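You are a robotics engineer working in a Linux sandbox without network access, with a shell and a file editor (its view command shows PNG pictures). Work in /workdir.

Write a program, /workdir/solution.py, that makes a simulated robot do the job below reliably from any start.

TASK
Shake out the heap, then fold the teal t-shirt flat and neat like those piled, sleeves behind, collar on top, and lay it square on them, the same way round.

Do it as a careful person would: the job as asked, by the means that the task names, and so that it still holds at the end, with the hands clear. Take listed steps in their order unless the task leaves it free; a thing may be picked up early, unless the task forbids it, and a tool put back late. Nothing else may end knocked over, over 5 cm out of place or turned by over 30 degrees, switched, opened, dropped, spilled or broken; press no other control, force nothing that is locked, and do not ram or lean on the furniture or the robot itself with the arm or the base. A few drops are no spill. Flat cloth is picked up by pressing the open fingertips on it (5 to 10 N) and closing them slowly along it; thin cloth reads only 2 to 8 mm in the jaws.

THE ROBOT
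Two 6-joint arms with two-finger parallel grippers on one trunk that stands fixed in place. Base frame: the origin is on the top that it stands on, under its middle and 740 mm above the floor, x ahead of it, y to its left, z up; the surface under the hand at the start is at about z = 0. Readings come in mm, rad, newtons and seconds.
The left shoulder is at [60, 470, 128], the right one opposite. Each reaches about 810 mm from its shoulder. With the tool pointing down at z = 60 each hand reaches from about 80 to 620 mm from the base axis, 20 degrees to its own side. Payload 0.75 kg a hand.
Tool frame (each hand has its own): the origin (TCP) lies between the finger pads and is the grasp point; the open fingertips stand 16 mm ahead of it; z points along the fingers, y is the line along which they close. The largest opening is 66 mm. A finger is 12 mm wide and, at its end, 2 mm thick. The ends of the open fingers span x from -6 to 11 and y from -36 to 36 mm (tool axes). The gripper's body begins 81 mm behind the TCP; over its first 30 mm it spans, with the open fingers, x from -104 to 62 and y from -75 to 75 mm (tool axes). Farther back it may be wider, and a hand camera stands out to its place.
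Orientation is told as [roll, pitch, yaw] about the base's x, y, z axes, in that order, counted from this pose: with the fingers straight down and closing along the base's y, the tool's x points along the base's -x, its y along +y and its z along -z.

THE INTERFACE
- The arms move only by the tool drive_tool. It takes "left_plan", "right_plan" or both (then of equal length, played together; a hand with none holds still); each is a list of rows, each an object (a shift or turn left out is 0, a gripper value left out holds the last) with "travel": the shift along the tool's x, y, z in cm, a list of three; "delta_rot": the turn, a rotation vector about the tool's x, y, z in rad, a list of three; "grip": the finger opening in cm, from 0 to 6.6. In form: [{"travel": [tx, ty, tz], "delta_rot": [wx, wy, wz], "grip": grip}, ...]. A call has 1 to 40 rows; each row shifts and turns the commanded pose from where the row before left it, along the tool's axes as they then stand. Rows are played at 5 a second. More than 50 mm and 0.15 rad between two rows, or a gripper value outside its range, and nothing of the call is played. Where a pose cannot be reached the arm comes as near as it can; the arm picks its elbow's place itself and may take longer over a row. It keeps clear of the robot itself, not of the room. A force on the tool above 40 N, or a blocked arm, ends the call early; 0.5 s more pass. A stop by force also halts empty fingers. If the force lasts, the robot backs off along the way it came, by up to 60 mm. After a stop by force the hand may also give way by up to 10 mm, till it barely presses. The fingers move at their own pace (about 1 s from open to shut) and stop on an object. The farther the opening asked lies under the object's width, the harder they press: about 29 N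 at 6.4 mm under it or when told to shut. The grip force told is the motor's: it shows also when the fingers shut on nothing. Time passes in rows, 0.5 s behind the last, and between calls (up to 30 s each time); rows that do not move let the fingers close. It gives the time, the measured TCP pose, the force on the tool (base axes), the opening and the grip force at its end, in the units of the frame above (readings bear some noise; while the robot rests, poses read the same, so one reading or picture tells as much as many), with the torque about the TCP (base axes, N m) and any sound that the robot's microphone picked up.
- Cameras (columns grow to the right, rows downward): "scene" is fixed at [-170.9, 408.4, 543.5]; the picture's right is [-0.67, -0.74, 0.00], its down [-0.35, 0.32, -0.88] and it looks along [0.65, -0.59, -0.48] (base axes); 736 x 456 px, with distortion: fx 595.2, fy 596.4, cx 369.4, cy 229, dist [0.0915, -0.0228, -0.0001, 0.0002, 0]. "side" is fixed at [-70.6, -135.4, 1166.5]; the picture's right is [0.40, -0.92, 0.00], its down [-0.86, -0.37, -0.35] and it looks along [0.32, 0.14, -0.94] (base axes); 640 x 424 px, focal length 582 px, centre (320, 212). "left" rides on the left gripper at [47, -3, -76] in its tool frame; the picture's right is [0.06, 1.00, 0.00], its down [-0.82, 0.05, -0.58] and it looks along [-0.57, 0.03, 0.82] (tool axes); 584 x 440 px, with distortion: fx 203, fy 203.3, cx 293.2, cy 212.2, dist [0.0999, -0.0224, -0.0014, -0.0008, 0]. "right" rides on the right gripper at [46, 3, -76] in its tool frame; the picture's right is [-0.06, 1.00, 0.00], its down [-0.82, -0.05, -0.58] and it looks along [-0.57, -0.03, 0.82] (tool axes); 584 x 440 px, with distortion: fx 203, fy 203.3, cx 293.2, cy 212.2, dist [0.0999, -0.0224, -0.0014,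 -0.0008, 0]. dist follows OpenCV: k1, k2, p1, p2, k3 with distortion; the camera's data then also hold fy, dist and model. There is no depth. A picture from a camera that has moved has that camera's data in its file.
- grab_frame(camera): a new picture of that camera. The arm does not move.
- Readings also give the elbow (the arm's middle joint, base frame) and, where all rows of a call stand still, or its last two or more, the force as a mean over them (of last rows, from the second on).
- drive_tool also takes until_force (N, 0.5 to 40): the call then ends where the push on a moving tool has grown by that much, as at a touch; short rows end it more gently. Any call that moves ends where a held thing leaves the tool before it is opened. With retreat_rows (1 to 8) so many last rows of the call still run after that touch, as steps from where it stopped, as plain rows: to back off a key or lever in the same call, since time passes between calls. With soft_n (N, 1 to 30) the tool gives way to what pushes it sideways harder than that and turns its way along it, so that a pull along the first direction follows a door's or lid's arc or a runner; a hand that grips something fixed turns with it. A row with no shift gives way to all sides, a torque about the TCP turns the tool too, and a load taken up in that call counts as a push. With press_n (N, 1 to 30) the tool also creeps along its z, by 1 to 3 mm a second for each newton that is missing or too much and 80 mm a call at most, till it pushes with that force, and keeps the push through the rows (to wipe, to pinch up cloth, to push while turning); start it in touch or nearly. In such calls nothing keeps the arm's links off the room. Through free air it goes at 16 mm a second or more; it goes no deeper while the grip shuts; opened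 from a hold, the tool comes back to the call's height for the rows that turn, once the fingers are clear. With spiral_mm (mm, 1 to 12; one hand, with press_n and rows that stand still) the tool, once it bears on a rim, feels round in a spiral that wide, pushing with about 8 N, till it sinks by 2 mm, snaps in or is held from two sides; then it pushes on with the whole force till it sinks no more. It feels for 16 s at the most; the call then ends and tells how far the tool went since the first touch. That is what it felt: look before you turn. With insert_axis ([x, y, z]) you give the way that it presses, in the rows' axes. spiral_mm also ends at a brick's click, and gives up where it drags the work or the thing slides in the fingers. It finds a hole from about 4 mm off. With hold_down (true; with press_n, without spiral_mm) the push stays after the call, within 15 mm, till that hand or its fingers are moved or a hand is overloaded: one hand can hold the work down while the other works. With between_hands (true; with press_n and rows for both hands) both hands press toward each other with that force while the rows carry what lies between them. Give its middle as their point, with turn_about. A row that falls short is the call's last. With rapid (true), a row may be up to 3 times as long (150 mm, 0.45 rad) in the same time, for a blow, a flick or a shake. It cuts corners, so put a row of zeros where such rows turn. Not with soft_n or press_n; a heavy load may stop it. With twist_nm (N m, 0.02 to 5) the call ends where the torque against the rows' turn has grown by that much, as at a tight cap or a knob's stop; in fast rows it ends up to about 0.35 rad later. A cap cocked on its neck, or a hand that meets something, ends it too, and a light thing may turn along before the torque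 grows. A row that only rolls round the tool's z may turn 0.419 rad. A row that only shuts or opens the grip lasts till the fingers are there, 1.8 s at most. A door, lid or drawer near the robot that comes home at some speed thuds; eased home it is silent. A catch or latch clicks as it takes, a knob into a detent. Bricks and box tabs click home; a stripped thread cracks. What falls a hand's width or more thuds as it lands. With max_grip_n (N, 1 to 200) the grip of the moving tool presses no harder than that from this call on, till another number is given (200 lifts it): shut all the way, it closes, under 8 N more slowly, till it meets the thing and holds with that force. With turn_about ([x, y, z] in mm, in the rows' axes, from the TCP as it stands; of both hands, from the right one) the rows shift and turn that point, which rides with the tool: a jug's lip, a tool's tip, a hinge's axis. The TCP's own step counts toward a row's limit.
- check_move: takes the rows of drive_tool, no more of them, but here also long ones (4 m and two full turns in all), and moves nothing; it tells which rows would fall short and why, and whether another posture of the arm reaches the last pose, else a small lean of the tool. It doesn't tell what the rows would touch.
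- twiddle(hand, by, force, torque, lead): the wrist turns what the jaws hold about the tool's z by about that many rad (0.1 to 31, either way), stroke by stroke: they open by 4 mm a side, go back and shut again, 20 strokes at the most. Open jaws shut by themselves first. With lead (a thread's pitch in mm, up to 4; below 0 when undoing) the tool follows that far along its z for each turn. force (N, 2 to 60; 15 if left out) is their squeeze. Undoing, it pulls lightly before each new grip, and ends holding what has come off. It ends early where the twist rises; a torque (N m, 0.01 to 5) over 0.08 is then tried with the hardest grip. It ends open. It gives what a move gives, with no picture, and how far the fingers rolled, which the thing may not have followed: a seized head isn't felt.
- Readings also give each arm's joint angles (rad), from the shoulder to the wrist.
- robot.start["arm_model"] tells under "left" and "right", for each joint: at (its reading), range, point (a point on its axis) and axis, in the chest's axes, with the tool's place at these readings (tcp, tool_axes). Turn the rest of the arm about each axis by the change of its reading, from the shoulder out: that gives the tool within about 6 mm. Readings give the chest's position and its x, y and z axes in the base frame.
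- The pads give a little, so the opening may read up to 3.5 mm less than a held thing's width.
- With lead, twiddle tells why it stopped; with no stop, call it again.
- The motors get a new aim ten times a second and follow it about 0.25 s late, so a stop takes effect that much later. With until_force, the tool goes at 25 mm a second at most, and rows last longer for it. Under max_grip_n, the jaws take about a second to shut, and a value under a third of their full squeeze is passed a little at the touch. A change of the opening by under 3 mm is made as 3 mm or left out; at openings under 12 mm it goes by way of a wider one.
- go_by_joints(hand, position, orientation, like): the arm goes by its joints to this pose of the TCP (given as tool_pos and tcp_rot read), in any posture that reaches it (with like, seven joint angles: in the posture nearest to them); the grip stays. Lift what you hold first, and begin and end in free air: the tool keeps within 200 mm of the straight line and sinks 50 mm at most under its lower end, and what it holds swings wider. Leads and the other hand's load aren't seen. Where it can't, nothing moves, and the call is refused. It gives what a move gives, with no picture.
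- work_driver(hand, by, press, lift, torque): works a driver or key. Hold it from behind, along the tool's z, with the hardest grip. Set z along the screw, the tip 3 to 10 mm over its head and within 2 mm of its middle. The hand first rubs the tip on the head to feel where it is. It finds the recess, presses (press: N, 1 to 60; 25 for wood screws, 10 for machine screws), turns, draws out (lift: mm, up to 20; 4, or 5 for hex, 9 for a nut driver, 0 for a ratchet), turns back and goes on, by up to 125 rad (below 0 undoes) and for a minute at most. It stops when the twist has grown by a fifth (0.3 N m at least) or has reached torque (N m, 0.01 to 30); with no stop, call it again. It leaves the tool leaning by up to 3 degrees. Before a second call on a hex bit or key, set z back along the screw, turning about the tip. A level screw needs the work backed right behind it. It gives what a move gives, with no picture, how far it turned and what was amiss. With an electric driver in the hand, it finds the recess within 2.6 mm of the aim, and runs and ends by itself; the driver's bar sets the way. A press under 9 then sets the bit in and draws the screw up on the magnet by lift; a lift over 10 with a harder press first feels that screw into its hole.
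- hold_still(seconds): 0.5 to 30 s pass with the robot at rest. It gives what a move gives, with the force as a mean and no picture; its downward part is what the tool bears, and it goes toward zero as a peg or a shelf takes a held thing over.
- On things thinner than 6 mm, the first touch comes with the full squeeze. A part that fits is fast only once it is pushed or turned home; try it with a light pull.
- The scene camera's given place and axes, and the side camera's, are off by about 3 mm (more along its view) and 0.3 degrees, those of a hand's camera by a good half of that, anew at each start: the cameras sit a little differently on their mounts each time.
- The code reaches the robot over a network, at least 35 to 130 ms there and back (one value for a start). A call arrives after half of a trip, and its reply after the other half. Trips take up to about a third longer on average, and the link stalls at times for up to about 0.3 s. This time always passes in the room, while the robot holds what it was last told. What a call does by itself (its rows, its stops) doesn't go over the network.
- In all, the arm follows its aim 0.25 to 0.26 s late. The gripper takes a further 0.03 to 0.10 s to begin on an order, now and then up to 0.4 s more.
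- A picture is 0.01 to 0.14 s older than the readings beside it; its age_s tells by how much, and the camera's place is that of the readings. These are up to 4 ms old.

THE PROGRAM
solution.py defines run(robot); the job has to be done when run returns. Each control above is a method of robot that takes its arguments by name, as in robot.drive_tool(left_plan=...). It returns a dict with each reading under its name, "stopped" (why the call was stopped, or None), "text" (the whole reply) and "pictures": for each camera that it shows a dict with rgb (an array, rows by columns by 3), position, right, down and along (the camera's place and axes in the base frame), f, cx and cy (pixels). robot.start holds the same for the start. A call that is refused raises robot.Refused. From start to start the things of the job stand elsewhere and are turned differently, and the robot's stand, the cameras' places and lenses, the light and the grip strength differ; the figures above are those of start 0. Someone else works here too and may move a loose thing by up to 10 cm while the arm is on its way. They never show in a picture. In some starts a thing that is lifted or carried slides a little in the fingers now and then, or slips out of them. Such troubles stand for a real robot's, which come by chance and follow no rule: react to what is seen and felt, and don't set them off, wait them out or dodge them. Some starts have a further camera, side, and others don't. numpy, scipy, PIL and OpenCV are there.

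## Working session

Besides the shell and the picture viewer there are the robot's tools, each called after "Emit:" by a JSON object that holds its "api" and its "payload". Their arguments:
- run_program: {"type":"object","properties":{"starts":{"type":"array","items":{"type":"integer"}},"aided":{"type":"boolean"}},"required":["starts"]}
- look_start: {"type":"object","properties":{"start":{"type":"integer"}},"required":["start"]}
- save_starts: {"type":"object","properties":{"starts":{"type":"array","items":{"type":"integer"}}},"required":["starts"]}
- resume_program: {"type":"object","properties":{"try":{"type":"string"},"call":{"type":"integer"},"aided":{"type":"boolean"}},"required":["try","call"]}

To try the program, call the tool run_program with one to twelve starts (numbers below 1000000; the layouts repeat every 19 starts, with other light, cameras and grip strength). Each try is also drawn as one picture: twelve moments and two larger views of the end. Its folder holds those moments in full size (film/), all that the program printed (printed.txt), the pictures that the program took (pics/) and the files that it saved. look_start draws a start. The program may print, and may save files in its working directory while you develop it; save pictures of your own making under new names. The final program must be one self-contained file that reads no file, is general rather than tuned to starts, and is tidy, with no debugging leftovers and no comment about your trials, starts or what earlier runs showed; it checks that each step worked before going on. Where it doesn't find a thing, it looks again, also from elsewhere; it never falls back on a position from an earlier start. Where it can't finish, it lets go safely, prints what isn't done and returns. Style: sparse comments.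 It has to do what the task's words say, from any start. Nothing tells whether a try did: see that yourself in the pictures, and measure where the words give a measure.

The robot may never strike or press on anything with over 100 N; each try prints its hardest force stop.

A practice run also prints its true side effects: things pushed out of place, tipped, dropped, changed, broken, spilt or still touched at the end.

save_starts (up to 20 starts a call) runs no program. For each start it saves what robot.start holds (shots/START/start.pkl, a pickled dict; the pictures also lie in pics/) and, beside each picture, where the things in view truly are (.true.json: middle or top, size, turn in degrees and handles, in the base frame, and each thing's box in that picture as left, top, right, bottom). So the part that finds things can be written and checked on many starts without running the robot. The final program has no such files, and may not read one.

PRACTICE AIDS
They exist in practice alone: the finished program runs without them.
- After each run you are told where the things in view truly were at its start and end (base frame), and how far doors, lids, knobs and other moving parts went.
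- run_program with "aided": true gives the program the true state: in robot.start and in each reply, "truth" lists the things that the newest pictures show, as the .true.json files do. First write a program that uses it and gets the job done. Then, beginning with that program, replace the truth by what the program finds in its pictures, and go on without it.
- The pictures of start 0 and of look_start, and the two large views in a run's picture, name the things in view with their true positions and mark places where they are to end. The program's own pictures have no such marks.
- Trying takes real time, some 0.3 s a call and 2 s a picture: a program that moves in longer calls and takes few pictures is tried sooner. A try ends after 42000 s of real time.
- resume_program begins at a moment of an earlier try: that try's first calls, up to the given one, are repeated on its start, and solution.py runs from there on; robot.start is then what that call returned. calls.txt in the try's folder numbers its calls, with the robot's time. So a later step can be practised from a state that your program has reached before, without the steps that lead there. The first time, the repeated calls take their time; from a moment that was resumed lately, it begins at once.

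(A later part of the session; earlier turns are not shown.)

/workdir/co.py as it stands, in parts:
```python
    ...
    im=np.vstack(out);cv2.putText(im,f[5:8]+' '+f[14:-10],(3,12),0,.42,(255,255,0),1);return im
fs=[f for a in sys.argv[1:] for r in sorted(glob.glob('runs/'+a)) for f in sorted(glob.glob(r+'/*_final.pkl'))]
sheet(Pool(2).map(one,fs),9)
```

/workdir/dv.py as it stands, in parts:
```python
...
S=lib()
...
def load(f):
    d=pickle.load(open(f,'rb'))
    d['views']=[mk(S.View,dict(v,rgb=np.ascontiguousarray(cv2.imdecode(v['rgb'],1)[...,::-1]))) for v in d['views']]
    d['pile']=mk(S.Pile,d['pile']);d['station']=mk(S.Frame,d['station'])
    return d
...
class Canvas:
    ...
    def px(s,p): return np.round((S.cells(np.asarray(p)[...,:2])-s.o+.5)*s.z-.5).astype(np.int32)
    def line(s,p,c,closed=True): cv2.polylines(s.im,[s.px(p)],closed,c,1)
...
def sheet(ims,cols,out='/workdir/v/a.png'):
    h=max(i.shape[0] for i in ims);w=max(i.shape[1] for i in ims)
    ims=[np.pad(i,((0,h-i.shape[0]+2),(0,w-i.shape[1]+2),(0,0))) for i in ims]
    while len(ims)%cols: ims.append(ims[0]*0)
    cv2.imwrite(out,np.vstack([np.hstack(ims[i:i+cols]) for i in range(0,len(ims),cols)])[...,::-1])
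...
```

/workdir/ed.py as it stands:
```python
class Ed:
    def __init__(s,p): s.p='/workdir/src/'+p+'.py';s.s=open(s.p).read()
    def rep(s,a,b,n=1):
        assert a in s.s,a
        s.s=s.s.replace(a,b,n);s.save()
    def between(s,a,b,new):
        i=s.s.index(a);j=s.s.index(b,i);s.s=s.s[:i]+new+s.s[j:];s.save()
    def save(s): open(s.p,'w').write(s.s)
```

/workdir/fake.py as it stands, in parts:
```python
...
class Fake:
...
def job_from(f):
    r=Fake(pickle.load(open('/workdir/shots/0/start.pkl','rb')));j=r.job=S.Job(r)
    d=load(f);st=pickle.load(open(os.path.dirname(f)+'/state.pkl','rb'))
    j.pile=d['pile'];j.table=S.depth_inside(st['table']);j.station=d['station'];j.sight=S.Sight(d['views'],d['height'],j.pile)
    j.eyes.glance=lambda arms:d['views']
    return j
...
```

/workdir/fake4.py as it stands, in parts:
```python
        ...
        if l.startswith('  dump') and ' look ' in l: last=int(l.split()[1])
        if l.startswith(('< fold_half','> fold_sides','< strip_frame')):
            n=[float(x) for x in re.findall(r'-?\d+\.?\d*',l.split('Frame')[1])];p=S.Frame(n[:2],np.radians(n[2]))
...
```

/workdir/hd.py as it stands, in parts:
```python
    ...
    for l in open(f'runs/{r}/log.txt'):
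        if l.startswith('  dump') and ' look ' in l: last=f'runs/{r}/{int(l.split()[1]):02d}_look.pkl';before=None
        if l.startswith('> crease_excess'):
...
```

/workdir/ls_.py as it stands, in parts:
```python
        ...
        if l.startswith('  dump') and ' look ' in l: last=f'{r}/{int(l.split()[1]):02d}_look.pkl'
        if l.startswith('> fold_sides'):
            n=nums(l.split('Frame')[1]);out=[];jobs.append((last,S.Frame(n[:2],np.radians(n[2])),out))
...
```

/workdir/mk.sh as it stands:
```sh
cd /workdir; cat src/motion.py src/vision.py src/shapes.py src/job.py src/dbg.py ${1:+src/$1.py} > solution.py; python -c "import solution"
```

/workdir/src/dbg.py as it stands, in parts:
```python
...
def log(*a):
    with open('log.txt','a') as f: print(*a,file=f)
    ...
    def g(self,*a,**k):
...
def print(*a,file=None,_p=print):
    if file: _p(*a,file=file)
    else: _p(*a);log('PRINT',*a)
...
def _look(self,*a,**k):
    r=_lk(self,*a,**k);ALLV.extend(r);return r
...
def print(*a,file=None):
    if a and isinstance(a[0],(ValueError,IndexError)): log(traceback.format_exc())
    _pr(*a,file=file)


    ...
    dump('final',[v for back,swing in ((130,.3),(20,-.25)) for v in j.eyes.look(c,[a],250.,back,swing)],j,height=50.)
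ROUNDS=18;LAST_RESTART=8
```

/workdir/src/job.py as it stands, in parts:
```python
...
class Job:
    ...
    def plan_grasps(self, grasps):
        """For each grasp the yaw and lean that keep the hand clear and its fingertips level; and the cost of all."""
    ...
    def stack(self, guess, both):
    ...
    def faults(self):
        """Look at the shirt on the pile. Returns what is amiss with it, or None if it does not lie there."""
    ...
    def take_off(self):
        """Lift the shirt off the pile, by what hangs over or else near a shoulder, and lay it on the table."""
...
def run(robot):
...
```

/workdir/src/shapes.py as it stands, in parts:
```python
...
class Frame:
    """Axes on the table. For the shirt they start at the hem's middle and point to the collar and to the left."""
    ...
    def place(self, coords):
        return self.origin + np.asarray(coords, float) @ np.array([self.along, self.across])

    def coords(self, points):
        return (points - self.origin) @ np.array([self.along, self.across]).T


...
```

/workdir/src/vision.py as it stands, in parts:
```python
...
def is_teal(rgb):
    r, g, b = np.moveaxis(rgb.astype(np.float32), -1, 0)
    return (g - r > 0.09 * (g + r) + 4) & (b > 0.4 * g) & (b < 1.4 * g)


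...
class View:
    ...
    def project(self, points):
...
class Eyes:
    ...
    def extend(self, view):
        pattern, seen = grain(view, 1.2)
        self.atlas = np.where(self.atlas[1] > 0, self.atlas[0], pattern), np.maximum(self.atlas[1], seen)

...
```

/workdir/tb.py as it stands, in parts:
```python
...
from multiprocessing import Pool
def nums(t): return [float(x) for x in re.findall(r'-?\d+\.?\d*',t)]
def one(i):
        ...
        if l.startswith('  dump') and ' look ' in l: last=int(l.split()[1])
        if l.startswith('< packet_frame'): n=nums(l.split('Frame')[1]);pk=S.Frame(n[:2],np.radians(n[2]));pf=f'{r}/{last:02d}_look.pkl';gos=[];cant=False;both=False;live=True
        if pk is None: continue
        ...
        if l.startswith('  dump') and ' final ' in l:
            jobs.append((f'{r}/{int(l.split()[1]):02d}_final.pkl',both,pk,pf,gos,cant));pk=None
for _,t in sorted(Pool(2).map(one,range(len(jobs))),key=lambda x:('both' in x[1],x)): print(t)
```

```bash
cd /workdir; python - <<'E'
from ed import Ed
j=Ed('job')
j.rep("self.twist, self.released = {}, []","self.twist, self.released, self.tried = {}, [], []")
j.rep("for place in self.released)\n            return self.effort","for place in self.tried)\n            return self.effort")
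j.rep("self.released.append(spot)","self.tried.append(spot)")
j.rep("self.lays, self.spreads, self.unrollings, self.released = 0, 0, 0, []","self.lays, self.spreads, self.unrollings, self.released, self.tried = 0, 0, 0, [], []")
E
./mk.sh; cat > fake7.py <<'E'
"""dry run of review on final dumps"""
from fake import *
from multiprocessing import Pool
Fake.Refused=KeyError
np.set_printoptions(precision=0,suppress=True)
def one(f):
    j=job_from(f);vs=j.sight.views;j.view_closely=lambda c:vs;j.eyes.look=lambda *a:[]
    fl=j.faults();P=[]
    j.pinch=lambda g:P.extend((a.name,j.pile.coords(x.place),round(j.plan_grasps(g)[1])) for a,x in g.items());j.carry=lambda *a:0;j.lay_from=lambda a:0
    j.take_off();j.take_off()
    return f'{f[5:-10]} {fl} drift {j.drift} {P}'
print(*Pool(2).map(one,[f for a in sys.argv[1:] for f in sorted(glob.glob('runs/'+a+'_final.pkl'))]),sep='\n')
E
python fake7.py '044_start133/1?' '044_start1[0456]*/*' '043_*/*' '039_start99/*' | sed 's/array//g'
```

```text
044_start133/16 ['its front is pleated'] drift [ 1. -2.] [('left', ([-66.,  45.]), 9), ('left', ([-66., -45.]), 8)]
044_start133/18 ['it is only partly on the pile'] drift [0. 0.] [('left', ([-153.,  115.]), 8), ('left', ([-153.,  115.]), 8)]
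044_start103/15 [] drift [-0. -5.] [('left', ([-66.,  45.]), 7), ('left', ([-66., -45.]), 6)]
044_start107/19 [] drift [-5.  0.] [('left', ([-66., -45.]), 5), ('left', ([-66.,  45.]), 7)]
044_start109/34 ['its front is pleated'] drift [ 8. -4.] [('left', ([-66., -45.]), 8), ('left', ([-66.,  45.]), 9)]
044_start140/19 ["it hangs over the pile's edge"] drift [3. 0.] [('left', ([-66., -45.]), 7), ('left', ([-66.,  45.]), 6)]
044_start140/41 [] drift [-2.  0.] [('left', ([-66., -45.]), 7), ('left', ([-66.,  45.]), 6)]
044_start153/19 ["it hangs over the pile's edge"] drift [-6.  3.] [('left', ([-68., -45.]), 8), ('left', ([-68.,  45.]), 7)]
044_start153/36 ["it hangs over the pile's edge", "it lies off the pile's middle"] drift [-6.  5.] [('left', ([-67., -45.]), 9), ('left', ([-67.,  45.]), 8)]
044_start153/55 ["it hangs over the pile's edge", "it lies off the pile's middle"] drift [-9.  6.] [('left', ([-67., -45.]), 9), ('left', ([-67.,  45.]), 8)]
044_start155/18 ['its front is pleated'] drift [-1.  4.] [('left', ([-67., -45.]), 7), ('left', ([-67.,  45.]), 6)]
044_start155/40 [] drift [-4.  3.] [('left', ([-66., -45.]), 7), ('left', ([-66.,  45.]), 6)]
043_start114/16 ['something sticks out', 'its front is pleated'] drift [-3.  2.] [('left', ([-67.,  45.]), 9), ('left', ([-67., -45.]), 8)]
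043_start114/35 [] drift [-1.  4.] [('left', ([-67.,  45.]), 9), ('left', ([-67., -45.]), 8)]
043_start118/21 [] drift [-2. -4.] [('right', ([-67., -45.]), 8), ('right', ([-67.,  45.]), 9)]
043_start119/15 [] drift [-3.  0.] [('left', ([-65., -45.]), 2), ('left', ([-65.,  45.]), 2)]
043_start120/15 [] drift [-0. -6.] [('left', ([-66.,  45.]), 8), ('left', ([-66., -45.]), 9)]
043_start121/18 [] drift [-5. -3.] [('left', ([-67., -45.]), 7), ('left', ([-67.,  45.]), 6)]
043_start123/20 [] drift [ 2. -3.] [('left', ([-66., -45.]), 6), ('left', ([-66.,  45.]), 8)]
043_start124/17 [] drift [-2. -2.] [('left', ([-65., -45.]), 5), ('left', ([-65.,  45.]), 6)]
043_start127/21 [] drift [-4. -0.] [('left', ([-66., -45.]), 6), ('left', ([-66.,  45.]), 7)]
043_start129/19 [] drift [-3. -5.] [('left', ([-68.,  45.]), 7), ('left', ([-68., -45.]), 8)]
039_start99/19 ["it hangs over the pile's edge", 'something sticks out'] drift [12.  0.] [('right', ([-67., -45.]), 8), ('right', ([-67.,  45.]), 9)]
039_start99/40 ['its front is pleated'] drift [11. -1.] [('right', ([-67., -45.]), 8), ('right', ([-67.,  45.]), 9)]
```

```bash
cd /workdir; sed -i "s/^NOSIDE=.*/NOSIDE=[]/; s/^ROUNDS=18;LAST_RESTART=8/ROUNDS=19;LAST_RESTART=11/" src/dbg.py; ./mk.sh; python fake6.py '044_start1[35]*' | cut -c1-90; rm -f log.txt; python -c "print([(s,s%19) for s in (152,172,174,157,159,143,147,154,158,146,150,149)])"
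```

```text
044_start133 half  cost 31 lean [0.5, 0.5] min 0.26 0.19 ['left', 92, 68, 3] near 0.26 0.1
044_start133 stack False cost 7 lean [0.0] min 0.90 0.04 ['left', 388, -80, 290] near 0.90
044_start136 half  cost 10 lean [0.5, 0.5] min 0.32 0.47 ['right', 265, -267, 28] near 0.3
044_start136 stack True cost 12 lean [0.5, 0.5] min 0.29 0.34 ['right', 158, -148, 5] near
044_start137 half  cost 45 lean [0.5, 0.25] min 0.23 0.13 ['left', 102, 83, 3] near 0.23 0
044_start137 stack False cost 4 lean [0.0] min 0.76 0.10 ['right', 260, -473, 76] near 0.7
044_start138 half  cost 15 lean [0.5, 0.5] min 0.18 0.00 ['right', 64, -73, 3] near 0.18 0
044_start138 stack True cost 6 lean [0.5, 0.5] min 0.09 0.10 ['right', 390, 248, 59] near 
044_start153 half  cost 50 lean [0.62, 0.5] min 0.18 0.37 ['left', 85, 36, 2] near 0.18 0.
044_start153 stack True cost 8 lean [0.5, 0.5] min 0.18 0.05 ['right', 207, -155, 4] near 
044_start155 half  cost 9 lean [0.5, 0.5] min 0.38 0.52 ['right', 264, -263, 28] near 0.39
044_start155 stack True cost 11 lean [0.5, 0.5] min 0.24 0.26 ['right', 151, -156, 5] near
[(152, 0), (172, 1), (174, 3), (157, 5), (159, 7), (143, 10), (147, 14), (154, 2), (158, 6), (146, 13), (150, 17), (149, 16)]
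```

Emit:
{"api": "run_program", "payload": {"starts": [152,172,174,157,159,143,147,154,158,146,150,149]}}

```text
start 152: the program ran to its end; ended at 1147 s after 794 calls; force stops 1, the hardest at 40 N; side effects: none; picture: runs/045_start152/film.png
truly, at the start (base frame, mm): teal t-shirt middle [247.0, 31.0, 32.0], its own corners (two of the hem, then the upper outer ends) [[301.0, -27.0, 1.0], [249.0, 24.0, 1.0], [292.0, 132.0, 1.0], [223.0, -60.0, 1.0]], the middle of its top edge [212.0, 110.0, 5.0], 21% lying open; folded teal t-shirt middle [506.0, 256.0, 31.0], turned 69.0 degrees; folded teal t-shirt middle [508.0, 253.0, 10.0], turned 67.0 degrees
truly, at the end (base frame, mm): teal t-shirt middle [511.0, 246.0, 56.0], its own corners (two of the hem, then the upper outer ends) [[402.0, 242.0, 50.0], [455.0, 307.0, 45.0], [467.0, 225.0, 69.0], [497.0, 209.0, 58.0]], the middle of its top edge [409.0, 299.0, 43.0], 26% lying open; folded teal t-shirt middle [506.0, 256.0, 31.0], turned 70.0 degrees; folded teal t-shirt middle [508.0, 253.0, 10.0], turned 67.0 degrees
The shirt on the pile is not neat: its front is pleated
stopped in row 2 (right hand): the force on the tool passed its limit at 40 N (the readings are from after the stop)
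The shirt on the pile is not neat: its front is pleated

start 172: the program ran to its end; ended at 287 s after 187 calls; force stops 0; side effects: none; picture: runs/045_start172/film.png
truly, at the start (base frame, mm): teal t-shirt middle [254.0, -69.0, 32.0], its own corners (two of the hem, then the upper outer ends) [[315.0, -119.0, 1.0], [256.0, -76.0, 1.0], [284.0, 37.0, 1.0], [242.0, -163.0, 1.0]], the middle of its top edge [207.0, 4.0, 5.0], 20% lying open; folded teal t-shirt middle [520.0, 136.0, 31.0], turned 43.0 degrees; folded teal t-shirt middle [521.0, 134.0, 10.0], turned 41.0 degrees
truly, at the end (base frame, mm): teal t-shirt middle [535.0, 126.0, 54.0], its own corners (two of the hem, then the upper outer ends) [[441.0, 155.0, 43.0], [542.0, 203.0, 60.0], [482.0, 112.0, 60.0], [514.0, 182.0, 51.0]], the middle of its top edge [472.0, 232.0, 43.0], 29% lying open

start 174: the program ran to its end; ended at 679 s after 416 calls; force stops 0; side effects: none; picture: runs/045_start174/film.png
truly, at the start (base frame, mm): teal t-shirt middle [241.0, -95.0, 32.0], its own corners (two of the hem, then the upper outer ends) [[298.0, -150.0, 1.0], [243.0, -103.0, 1.0], [279.0, 8.0, 1.0], [222.0, -188.0, 1.0]], the middle of its top edge [200.0, -19.0, 5.0], 21% lying open; folded teal t-shirt middle [422.0, 89.0, 31.0], turned 20.0 degrees; folded teal t-shirt middle [417.0, 82.0, 10.0], turned 18.0 degrees
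truly, at the end (base frame, mm): teal t-shirt middle [429.0, 83.0, 55.0], its own corners (two of the hem, then the upper outer ends) [[334.0, 153.0, 48.0], [488.0, 196.0, 42.0], [420.0, 126.0, 60.0], [433.0, 101.0, 46.0]], the middle of its top edge [405.0, 192.0, 43.0], 31% lying open; folded teal t-shirt middle [422.0, 89.0, 31.0], turned 20.0 degrees

start 157: the program ran to its end; ended at 289 s after 206 calls; force stops 0; side effects: none; picture: runs/045_start157/film.png
truly, at the start (base frame, mm): teal t-shirt middle [288.0, -16.0, 32.0], its own corners (two of the hem, then the upper outer ends) [[359.0, 21.0, 1.0], [296.0, -16.0, 1.0], [203.0, 54.0, 1.0], [369.0, -64.0, 1.0]], the middle of its top edge [202.0, -29.0, 5.0], 21% lying open; folded teal t-shirt middle [273.0, 273.0, 31.0], turned 104.0 degrees; folded teal t-shirt middle [274.0, 264.0, 10.0], turned 102.0 degrees
truly, at the end (base frame, mm): teal t-shirt middle [279.0, 276.0, 58.0], its own corners (two of the hem, then the upper outer ends) [[229.0, 206.0, 52.0], [206.0, 312.0, 43.0], [258.0, 255.0, 64.0], [223.0, 292.0, 55.0]], the middle of its top edge [154.0, 230.0, 42.0], 27% lying open; folded teal t-shirt middle [273.0, 273.0, 31.0], turned 104.0 degrees; folded teal t-shirt middle [274.0, 264.0, 10.0], turned 102.0 degrees

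start 159: the program ran to its end; ended at 1139 s after 723 calls; force stops 0; side effects: none; picture: runs/045_start159/film.png
truly, at the start (base frame, mm): teal t-shirt middle [239.0, -13.0, 32.0], its own corners (two of the hem, then the upper outer ends) [[305.0, -57.0, 1.0], [242.0, -20.0, 1.0], [258.0, 95.0, 1.0], [237.0, -108.0, 1.0]], the middle of its top edge [185.0, 55.0, 5.0], 21% lying open; folded teal t-shirt middle [485.0, 283.0, 31.0], turned 42.0 degrees; folded teal t-shirt middle [486.0, 281.0, 10.0], turned 40.0 degrees
truly, at the end (base frame, mm): teal t-shirt middle [494.0, 263.0, 57.0], its own corners (two of the hem, then the upper outer ends) [[403.0, 306.0, 46.0], [481.0, 351.0, 44.0], [493.0, 266.0, 61.0], [444.0, 265.0, 56.0]], the middle of its top edge [432.0, 362.0, 43.0], 25% lying open; folded teal t-shirt middle [495.0, 273.0, 31.0], turned 43.0 degrees; folded teal t-shirt middle [495.0, 272.0, 10.0], turned 41.0 degrees
The shirt on the pile is not neat: its front is pleated
stopped in row 2 (right hand): the held thing left the tool

start 143: the program ran to its end; ended at 328 s after 223 calls; force stops 0; side effects: none; picture: runs/045_start143/film.png
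truly, at the start (base frame, mm): teal t-shirt middle [248.0, 14.0, 32.0], its own corners (two of the hem, then the upper outer ends) [[325.0, -2.0, 1.0], [253.0, 8.0, 1.0], [225.0, 122.0, 1.0], [282.0, -74.0, 1.0]], the middle of its top edge [172.0, 57.0, 5.0], 20% lying open; folded teal t-shirt middle [359.0, 337.0, 31.0], turned 98.0 degrees; folded teal t-shirt middle [359.0, 329.0, 10.0], turned 95.0 degrees
truly, at the end (base frame, mm): teal t-shirt middle [379.0, 336.0, 57.0], its own corners (two of the hem, then the upper outer ends) [[315.0, 293.0, 43.0], [316.0, 371.0, 44.0], [375.0, 298.0, 57.0], [358.0, 369.0, 64.0]], the middle of its top edge [257.0, 330.0, 43.0], 27% lying open; folded teal t-shirt middle [367.0, 337.0, 31.0], turned 97.0 degrees; folded teal t-shirt middle [366.0, 330.0, 10.0], turned 95.0 degrees

start 147: the program ran to its end; ended at 589 s after 394 calls; force stops 0; side effects: none; picture: runs/045_start147/film.png
truly, at the start (base frame, mm): teal t-shirt middle [254.0, 26.0, 32.0], its own corners (two of the hem, then the upper outer ends) [[333.0, 31.0, 1.0], [261.0, 22.0, 1.0], [204.0, 124.0, 1.0], [310.0, -51.0, 1.0]], the middle of its top edge [170.0, 47.0, 5.0], 21% lying open; folded teal t-shirt middle [344.0, 372.0, 31.0], turned 74.0 degrees; folded teal t-shirt middle [346.0, 369.0, 10.0], turned 71.0 degrees
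truly, at the end (base frame, mm): teal t-shirt middle [359.0, 366.0, 57.0], its own corners (two of the hem, then the upper outer ends) [[297.0, 336.0, 49.0], [309.0, 425.0, 48.0], [315.0, 352.0, 64.0], [354.0, 430.0, 66.0]], the middle of its top edge [238.0, 408.0, 45.0], 27% lying open; folded teal t-shirt middle [344.0, 372.0, 31.0], turned 74.0 degrees; folded teal t-shirt middle [346.0, 369.0, 10.0], turned 71.0 degrees
the sides are not folded evenly
a hand has no cloth

start 154: the program ran to its end; ended at 995 s after 659 calls; force stops 0; side effects: none; picture: runs/045_start154/film.png
truly, at the start (base frame, mm): teal t-shirt middle [236.0, -39.0, 32.0], its own corners (two of the hem, then the upper outer ends) [[309.0, -70.0, 1.0], [241.0, -46.0, 1.0], [236.0, 71.0, 1.0], [251.0, -133.0, 1.0]], the middle of its top edge [171.0, 18.0, 5.0], 21% lying open; folded teal t-shirt middle [473.0, 191.0, 31.0], turned 47.0 degrees; folded teal t-shirt middle [471.0, 187.0, 10.0], turned 45.0 degrees
truly, at the end (base frame, mm): teal t-shirt middle [472.0, 174.0, 56.0], its own corners (two of the hem, then the upper outer ends) [[389.0, 203.0, 49.0], [461.0, 276.0, 43.0], [487.0, 215.0, 55.0], [424.0, 207.0, 58.0]], the middle of its top edge [398.0, 276.0, 42.0], 28% lying open; folded teal t-shirt middle [474.0, 191.0, 31.0], turned 47.0 degrees; folded teal t-shirt middle [471.0, 187.0, 10.0], turned 45.0 degrees
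The shirt on the pile is not neat: it hangs over the pile's edge; it lies off the pile's middle

start 158: the program ran to its end; ended at 294 s after 192 calls; force stops 0; side effects: none; picture: runs/045_start158/film.png
truly, at the start (base frame, mm): teal t-shirt middle [168.0, -85.0, 32.0], its own corners (two of the hem, then the upper outer ends) [[228.0, -137.0, 1.0], [171.0, -93.0, 1.0], [201.0, 20.0, 1.0], [154.0, -179.0, 1.0]], the middle of its top edge [124.0, -11.0, 5.0], 21% lying open; folded teal t-shirt middle [308.0, 139.0, 31.0], turned 28.0 degrees
truly, at the end (base frame, mm): teal t-shirt middle [309.0, 134.0, 57.0], its own corners (two of the hem, then the upper outer ends) [[235.0, 187.0, 44.0], [335.0, 225.0, 43.0], [305.0, 140.0, 57.0], [279.0, 158.0, 56.0]], the middle of its top edge [272.0, 254.0, 43.0], 29% lying open; folded teal t-shirt middle [308.0, 139.0, 31.0], turned 28.0 degrees; folded teal t-shirt middle [306.0, 134.0, 10.0], turned 25.0 degrees

start 146: the program ran to its end; ended at 283 s after 189 calls; force stops 0; side effects: none; picture: runs/045_start146/film.png
truly, at the start (base frame, mm): teal t-shirt middle [150.0, -70.0, 32.0], its own corners (two of the hem, then the upper outer ends) [[215.0, -116.0, 1.0], [153.0, -78.0, 1.0], [173.0, 37.0, 1.0], [146.0, -165.0, 1.0]], the middle of its top edge [99.0, -1.0, 5.0], 20% lying open; folded teal t-shirt middle [333.0, 121.0, 31.0], turned 59.0 degrees
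truly, at the end (base frame, mm): teal t-shirt middle [332.0, 115.0, 58.0], its own corners (two of the hem, then the upper outer ends) [[219.0, 88.0, 43.0], [276.0, 193.0, 47.0], [298.0, 89.0, 73.0], [287.0, 135.0, 70.0]], the middle of its top edge [242.0, 191.0, 42.0], 29% lying open; folded teal t-shirt middle [333.0, 121.0, 31.0], turned 59.0 degrees; folded teal t-shirt middle [328.0, 114.0, 10.0], turned 56.0 degrees

start 150: the program ran to its end; ended at 634 s after 397 calls; force stops 0; side effects: none; picture: runs/045_start150/film.png
truly, at the start (base frame, mm): teal t-shirt middle [150.0, -70.0, 32.0], its own corners (two of the hem, then the upper outer ends) [[196.0, -134.0, 1.0], [150.0, -77.0, 1.0], [206.0, 25.0, 1.0], [114.0, -157.0, 1.0]], the middle of its top edge [124.0, 13.0, 5.0], 21% lying open; folded teal t-shirt middle [425.0, 170.0, 31.0], turned 51.0 degrees; folded teal t-shirt middle [420.0, 166.0, 10.0], turned 48.0 degrees
truly, at the end (base frame, mm): teal t-shirt middle [434.0, 163.0, 59.0], its own corners (two of the hem, then the upper outer ends) [[333.0, 188.0, 43.0], [420.0, 274.0, 46.0], [380.0, 132.0, 70.0], [426.0, 240.0, 67.0]], the middle of its top edge [374.0, 253.0, 47.0], 25% lying open; folded teal t-shirt middle [425.0, 169.0, 31.0], turned 51.0 degrees; folded teal t-shirt middle [420.0, 164.0, 10.0], turned 49.0 degrees
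The shirt on the pile is not neat: it lies off the pile's middle

start 149: the program ran to its end; ended at 287 s after 201 calls; force stops 0; side effects: none; picture: runs/045_start149/film.png
truly, at the start (base frame, mm): teal t-shirt middle [211.0, -30.0, 32.0], its own corners (two of the hem, then the upper outer ends) [[260.0, -92.0, 1.0], [212.0, -37.0, 1.0], [264.0, 67.0, 1.0], [180.0, -119.0, 1.0]], the middle of its top edge [182.0, 52.0, 5.0], 21% lying open; folded teal t-shirt middle [421.0, 180.0, 31.0], turned 60.0 degrees; folded teal t-shirt middle [416.0, 173.0, 10.0], turned 57.0 degrees
truly, at the end (base frame, mm): teal t-shirt middle [435.0, 174.0, 59.0], its own corners (two of the hem, then the upper outer ends) [[323.0, 176.0, 50.0], [412.0, 251.0, 46.0], [452.0, 177.0, 70.0], [407.0, 220.0, 74.0]], the middle of its top edge [342.0, 253.0, 43.0], 28% lying open; folded teal t-shirt middle [421.0, 180.0, 31.0], turned 60.0 degrees; folded teal t-shirt middle [416.0, 173.0, 10.0], turned 57.0 degrees
```

```bash
cd /workdir; python fi.py 1.0 6 '045_*' | cut -c1-90; for d in runs/045_*; do echo "$d $(grep -oE '^> (spread|lay_flat|turn_over|pull_out|fold_sides|take_off|review)' $d/log.txt | cut -c3- | tr '\n' ' ') real $(grep -oE 'real [0-9]+' $d/log.txt | tail -1)"; done
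```

```text
045 149 c5 f2 l-2 r8 median f-1 l-4 r2 fl 11 -3 z74 a1.00 [[183.0, -163.0], [95.0, 159.0],
045 150 c15 f7 l3 r20 median f2 l-6 r8 fl 14 -23 z67 a0.94 [[203.0, -150.0], [90.0, 168.0]
045 150 c-4 f0 l-4 r5 median f-5 l-8 r0 fl -2 -4 z71 a0.85 [[208.0, -146.0], [89.0, 171.0]
045 154 c-1 f13 l-17 r24 median f-1 l-27 r17 fl 1 -23 z70 a0.92 [[229.0, -118.0], [97.0, 1
045 154 c14 f5 l7 r-6 median f-2 l5 r-10 fl 14 14 z69 a0.95 [[230.0, -115.0], [95.0, 184.0
045 157 c17 f6 l-3 r3 median f3 l-8 r-7 fl 26 -0 z78 a0.98 [[24.0, -187.0], [129.0, 28.0],
045 172 c7 f13 l4 r12 median f3 l-3 r8 fl 7 -7 z64 a0.96 [[252.0, -130.0], [181.0, 197.0],
045 174 c6 f3 l-1 r16 median f-8 l-5 r11 fl 9 -10 z65 a1.00 [[254.0, -68.0], [82.0, 213.0]
045 143 c4 f8 l0 r1 median f3 l-1 r-8 fl 13 4 z72 a0.91 [[131.0, -181.0], [114.0, 89.0], [
045 146 c9 f-10 l17 r-1 median f-12 l11 r-5 fl 15 -4 z72 a0.96 [[145.0, -199.0], [110.0, 1
045 147 c9 f8 l4 r1 median f1 l-3 r-3 fl 19 9 z69 a0.85 [[192.0, -90.0], [56.0, 128.0], [8
045 152 c20 f-1 l7 r7 median f-9 l2 r2 fl 28 1 z67 a0.76 [[188.0, -177.0], [143.0, 149.0],
045 152 c7 f7 l12 r-8 median f-4 l4 r-11 fl 27 -1 z81 a0.76 [[186.0, -167.0], [143.0, 149.
045 152 c8 f-1 l3 r-6 median f-11 l1 r-10 fl 28 -3 z75 a0.85 [[184.0, -178.0], [143.0, 150
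045 158 c15 f-0 l0 r5 median f-7 l-4 r1 fl 16 -2 z72 a0.94 [[219.0, -87.0], [25.0, 168.0],
045 159 c1 f14 l-3 r4 median f1 l-9 r-4 fl 13 6 z73 a0.74 [[247.0, -46.0], [-2.0, 186.0], 
045 159 c-1 f12 l4 r-3 median f5 l-8 r-4 fl 16 4 z72 a0.89 [[246.0, -49.0], [4.0, 190.0], 
runs/045_start143 spread lay_flat fold_sides review  real real 3316
runs/045_start146 spread lay_flat fold_sides review  real real 2655
runs/045_start147 spread lay_flat fold_sides spread spread spread spread spread lay_flat lay_flat fold_sides review  real real 7222
runs/045_start149 spread lay_flat fold_sides review  real real 2573
runs/045_start150 spread lay_flat fold_sides review take_off lay_flat spread lay_flat fold_sides review  real real 7310
runs/045_start152 spread lay_flat fold_sides review take_off spread spread spread lay_flat fold_sides review take_off spread spread spread spread spread spread lay_flat turn_over lay_flat fold_sides review  real real 12287
runs/045_start154 spread lay_flat lay_flat fold_sides review take_off spread spread spread spread lay_flat turn_over lay_flat spread spread spread spread lay_flat fold_sides review  real real 10940
runs/045_start157 spread lay_flat fold_sides review  real real 2706
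runs/045_start158 spread lay_flat fold_sides review  real real 2872
runs/045_start159 spread lay_flat fold_sides review take_off spread spread spread spread spread spread spread lay_flat turn_over lay_flat lay_flat turn_over lay_flat spread lay_flat lay_flat fold_sides review  real real 11819
runs/045_start172 spread lay_flat fold_sides review  real real 2659
runs/045_start174 spread lay_flat lay_flat lay_flat spread spread spread lay_flat turn_over lay_flat lay_flat fold_sides review  real real 7777
```

View /workdir/v/a.png

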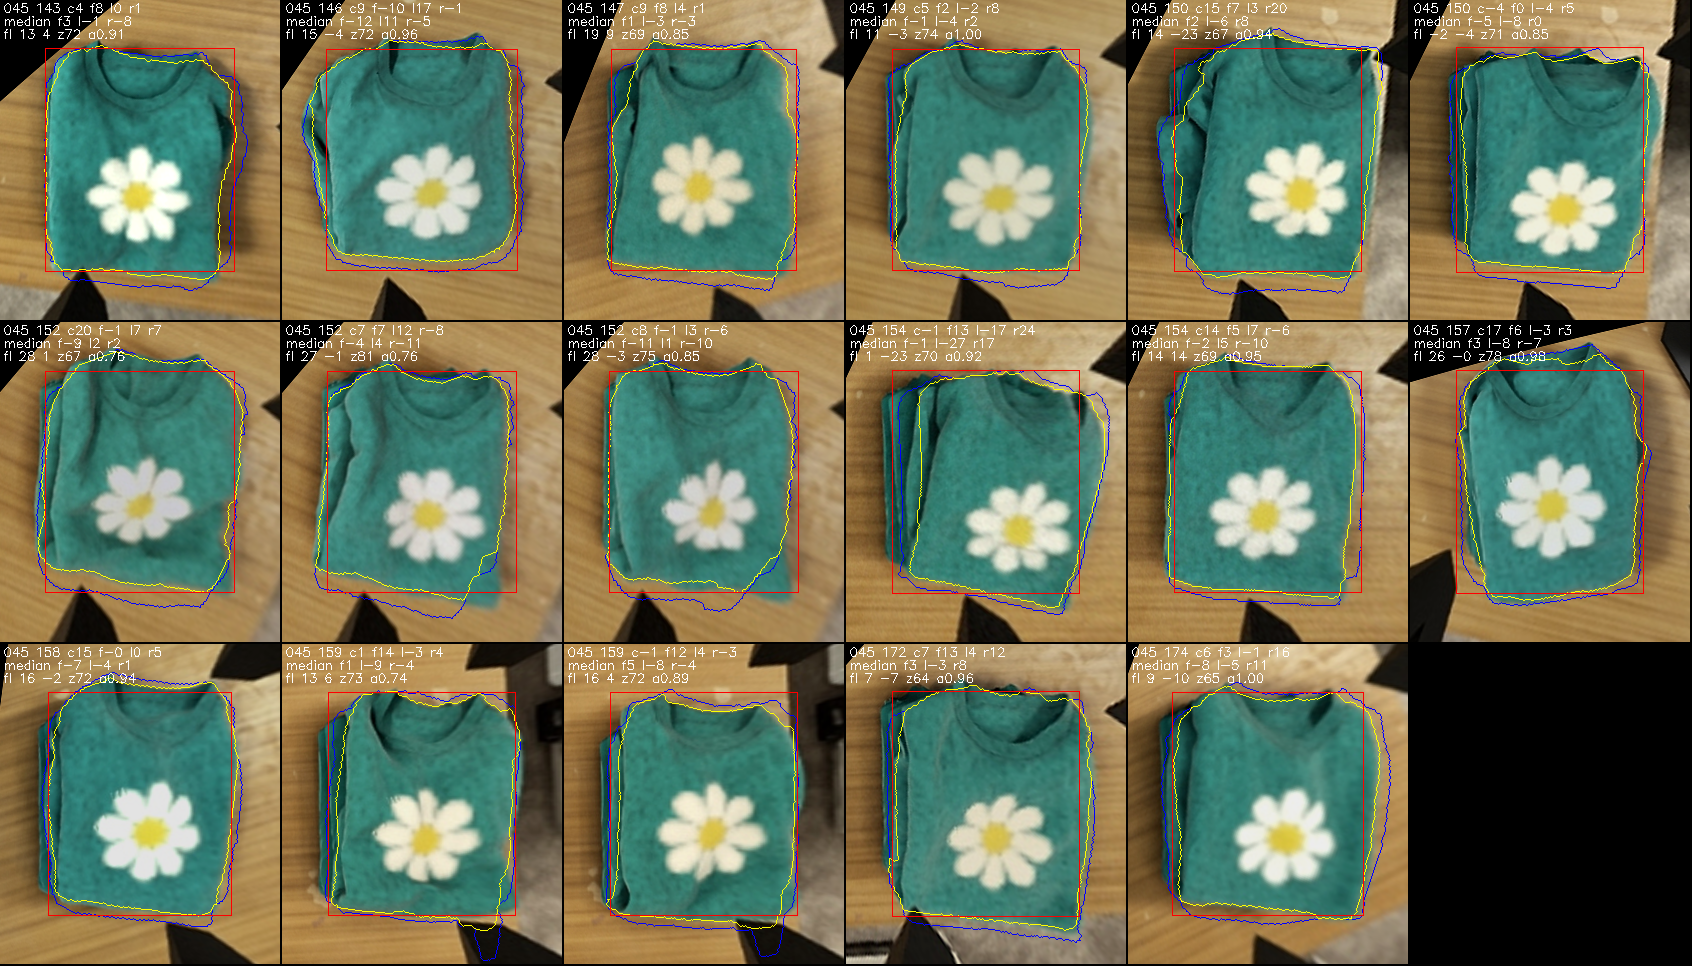

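```bash
cd /workdir; cp -r src old/src_045; python - <<'E'
import cv2,numpy as np,glob
from dv import *
ims=[]
for r in sorted(glob.glob('runs/045_*')):
    d=load(sorted(glob.glob(r+'/*_final.pkl'))[-1]);p=d['pile'];fr=S.Frame(p.origin,p.angle+np.pi)
    v=[v for v in d['views'] if v.focal[0]>300][-1]
    z=1.25;sv=np.stack(np.meshgrid(np.arange(160,-160,-1/z),np.arange(140,-140,-1/z),indexing='ij'),-1)
    P=np.pad(fr.place(sv),((0,0),(0,0),(0,1)),constant_values=62.)
    best=None
    for v in [v for v in d['views'] if v.focal[0]>300]:
        im=cv2.remap(v.rgb,v.project(P).astype(np.float32),None,cv2.INTER_CUBIC)
        if best is None or S.is_teal(im).sum()>S.is_teal(best).sum(): best=im
    im=best.copy();px=lambda c:(int((140-c[1])*z),int((160-c[0])*z))
    cv2.rectangle(im,px((p.length/2,p.width/2)),px((-p.length/2,-p.width/2)),(255,0,0),1)
    cv2.putText(im,r[5:],(3,14),0,.5,(255,255,0),1);ims.append(im)
sheet(ims,4)
E
printf 'def experiment(robot):\n    robot.hold_still(seconds=0.5)\n' > src/e26.py; ./mk.sh e26
```

```text
(no output)
```

View /workdir/v/a.png

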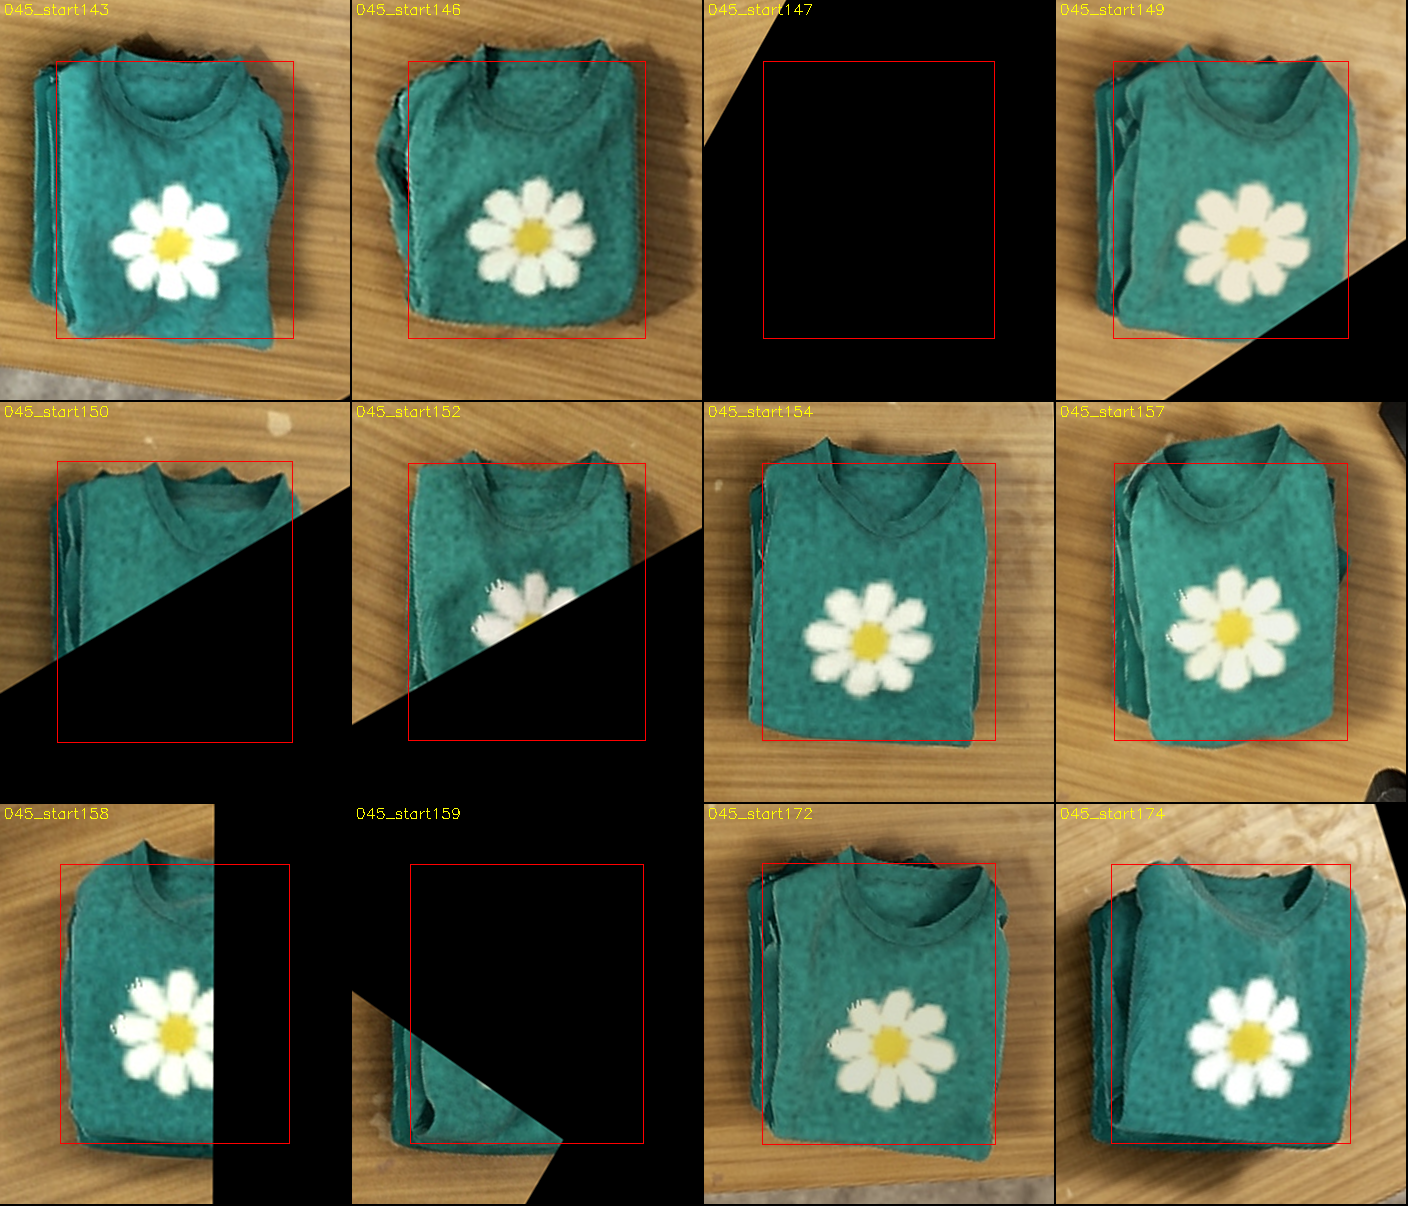

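Emit:
{"api": "resume_program", "payload": {"try": "045_start149", "call": 1}}

```text
start 149: the program ran to its end; ended at 4 s after 1 calls; force stops 0; side effects: none; picture: runs/046_start149/film.png
truly, at the start (base frame, mm): teal t-shirt middle [211.0, -30.0, 32.0], its own corners (two of the hem, then the upper outer ends) [[260.0, -92.0, 1.0], [212.0, -37.0, 1.0], [264.0, 67.0, 1.0], [180.0, -119.0, 1.0]], the middle of its top edge [182.0, 52.0, 5.0], 21% lying open; folded teal t-shirt middle [421.0, 180.0, 31.0], turned 60.0 degrees; folded teal t-shirt middle [416.0, 173.0, 10.0], turned 57.0 degrees
truly, at the end (base frame, mm): teal t-shirt middle [211.0, -30.0, 32.0], its own corners (two of the hem, then the upper outer ends) [[260.0, -92.0, 1.0], [212.0, -37.0, 1.0], [264.0, 67.0, 1.0], [180.0, -119.0, 1.0]], the middle of its top edge [182.0, 52.0, 5.0], 21% lying open
```

```bash
cd /workdir; cat src/motion.py src/vision.py src/shapes.py src/job.py > solution.py; python -c "import solution"
```

```text
(no output)
```

```bash
cd /workdir; cat > pc.py <<'E'
"""lay, strip, packet and stack side by side. pc.py zoom cols run..."""
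from dv import *
import re
from multiprocessing import Pool
z=float(sys.argv[1]);cols=int(sys.argv[2])
def nums(t): return [float(x) for x in re.findall(r'-?\d+\.?\d*',t)]
def crop(f,fr,top,h,half,lines):
    d=load(f);vs=[v for v in d['views'] if v.focal[0]<260]
    sv=np.stack(np.meshgrid(np.arange(top,top-260,-1/z),np.arange(half,-half,-1/z),indexing='ij'),-1)
    c=fr.place((top-90,0));P=np.pad(fr.place(sv),((0,0),(0,0),(0,1)),constant_values=h)
    ims=[cv2.remap(v.rgb,v.project(P).astype(np.float32),None,cv2.INTER_CUBIC) for v in d['views']]
    im=max(ims,key=lambda i:S.is_teal(i).sum()+(i.min(-1)>170).sum())
    im=np.clip(im*(125/np.percentile(im[S.is_teal(im)][:,1],60)),0,255).astype(np.uint8)
    for v in lines: cv2.line(im,(int((half-v)*z),0),(int((half-v)*z),im.shape[0]),(255,255,0),1)
    cv2.putText(im,f[14:-9],(3,im.shape[0]-5),0,.45,(255,255,255),1);return im
def one(i):
    a=jobs[i];p=load(a['final'])['pile']
    return np.hstack([crop(*a['lay'],470,3.,170,(0,87,-87)),crop(*a['strip'],470,8.,120,(0,)),crop(*a['packet'],255,14.,120,(0,)),crop(a['final'],S.Frame(p.origin,p.angle+np.pi),135,60.,120,(0,))])
jobs=[]
for r in [f for a in sys.argv[3:] for f in sorted(glob.glob('runs/'+a))]:
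    a={}
    for l in open(r+'/log.txt'):
        if l.startswith('  dump') and ' look ' in l: last=f'{r}/{int(l.split()[1]):02d}_look.pkl'
        for k,t in(('lay','> fold_sides'),('strip','< strip_frame'),('packet','< packet_frame')):
            if l.startswith(t): n=nums(l.split('Frame')[1]);a[k]=(last,S.Frame(n[:2],np.radians(n[2])))
        if l.startswith('  dump') and ' final ' in l and 'packet' in a: jobs.append(dict(a,final=f'{r}/{int(l.split()[1]):02d}_final.pkl'));a={}
sheet(Pool(2).map(one,range(len(jobs))),cols)
E
python pc.py 0.85 2 045_start146 045_start149 045_start150 045_start154 045_start157 045_start158 045_start172 045_start174 045_start143 045_start147
```

```text
(no output)
```

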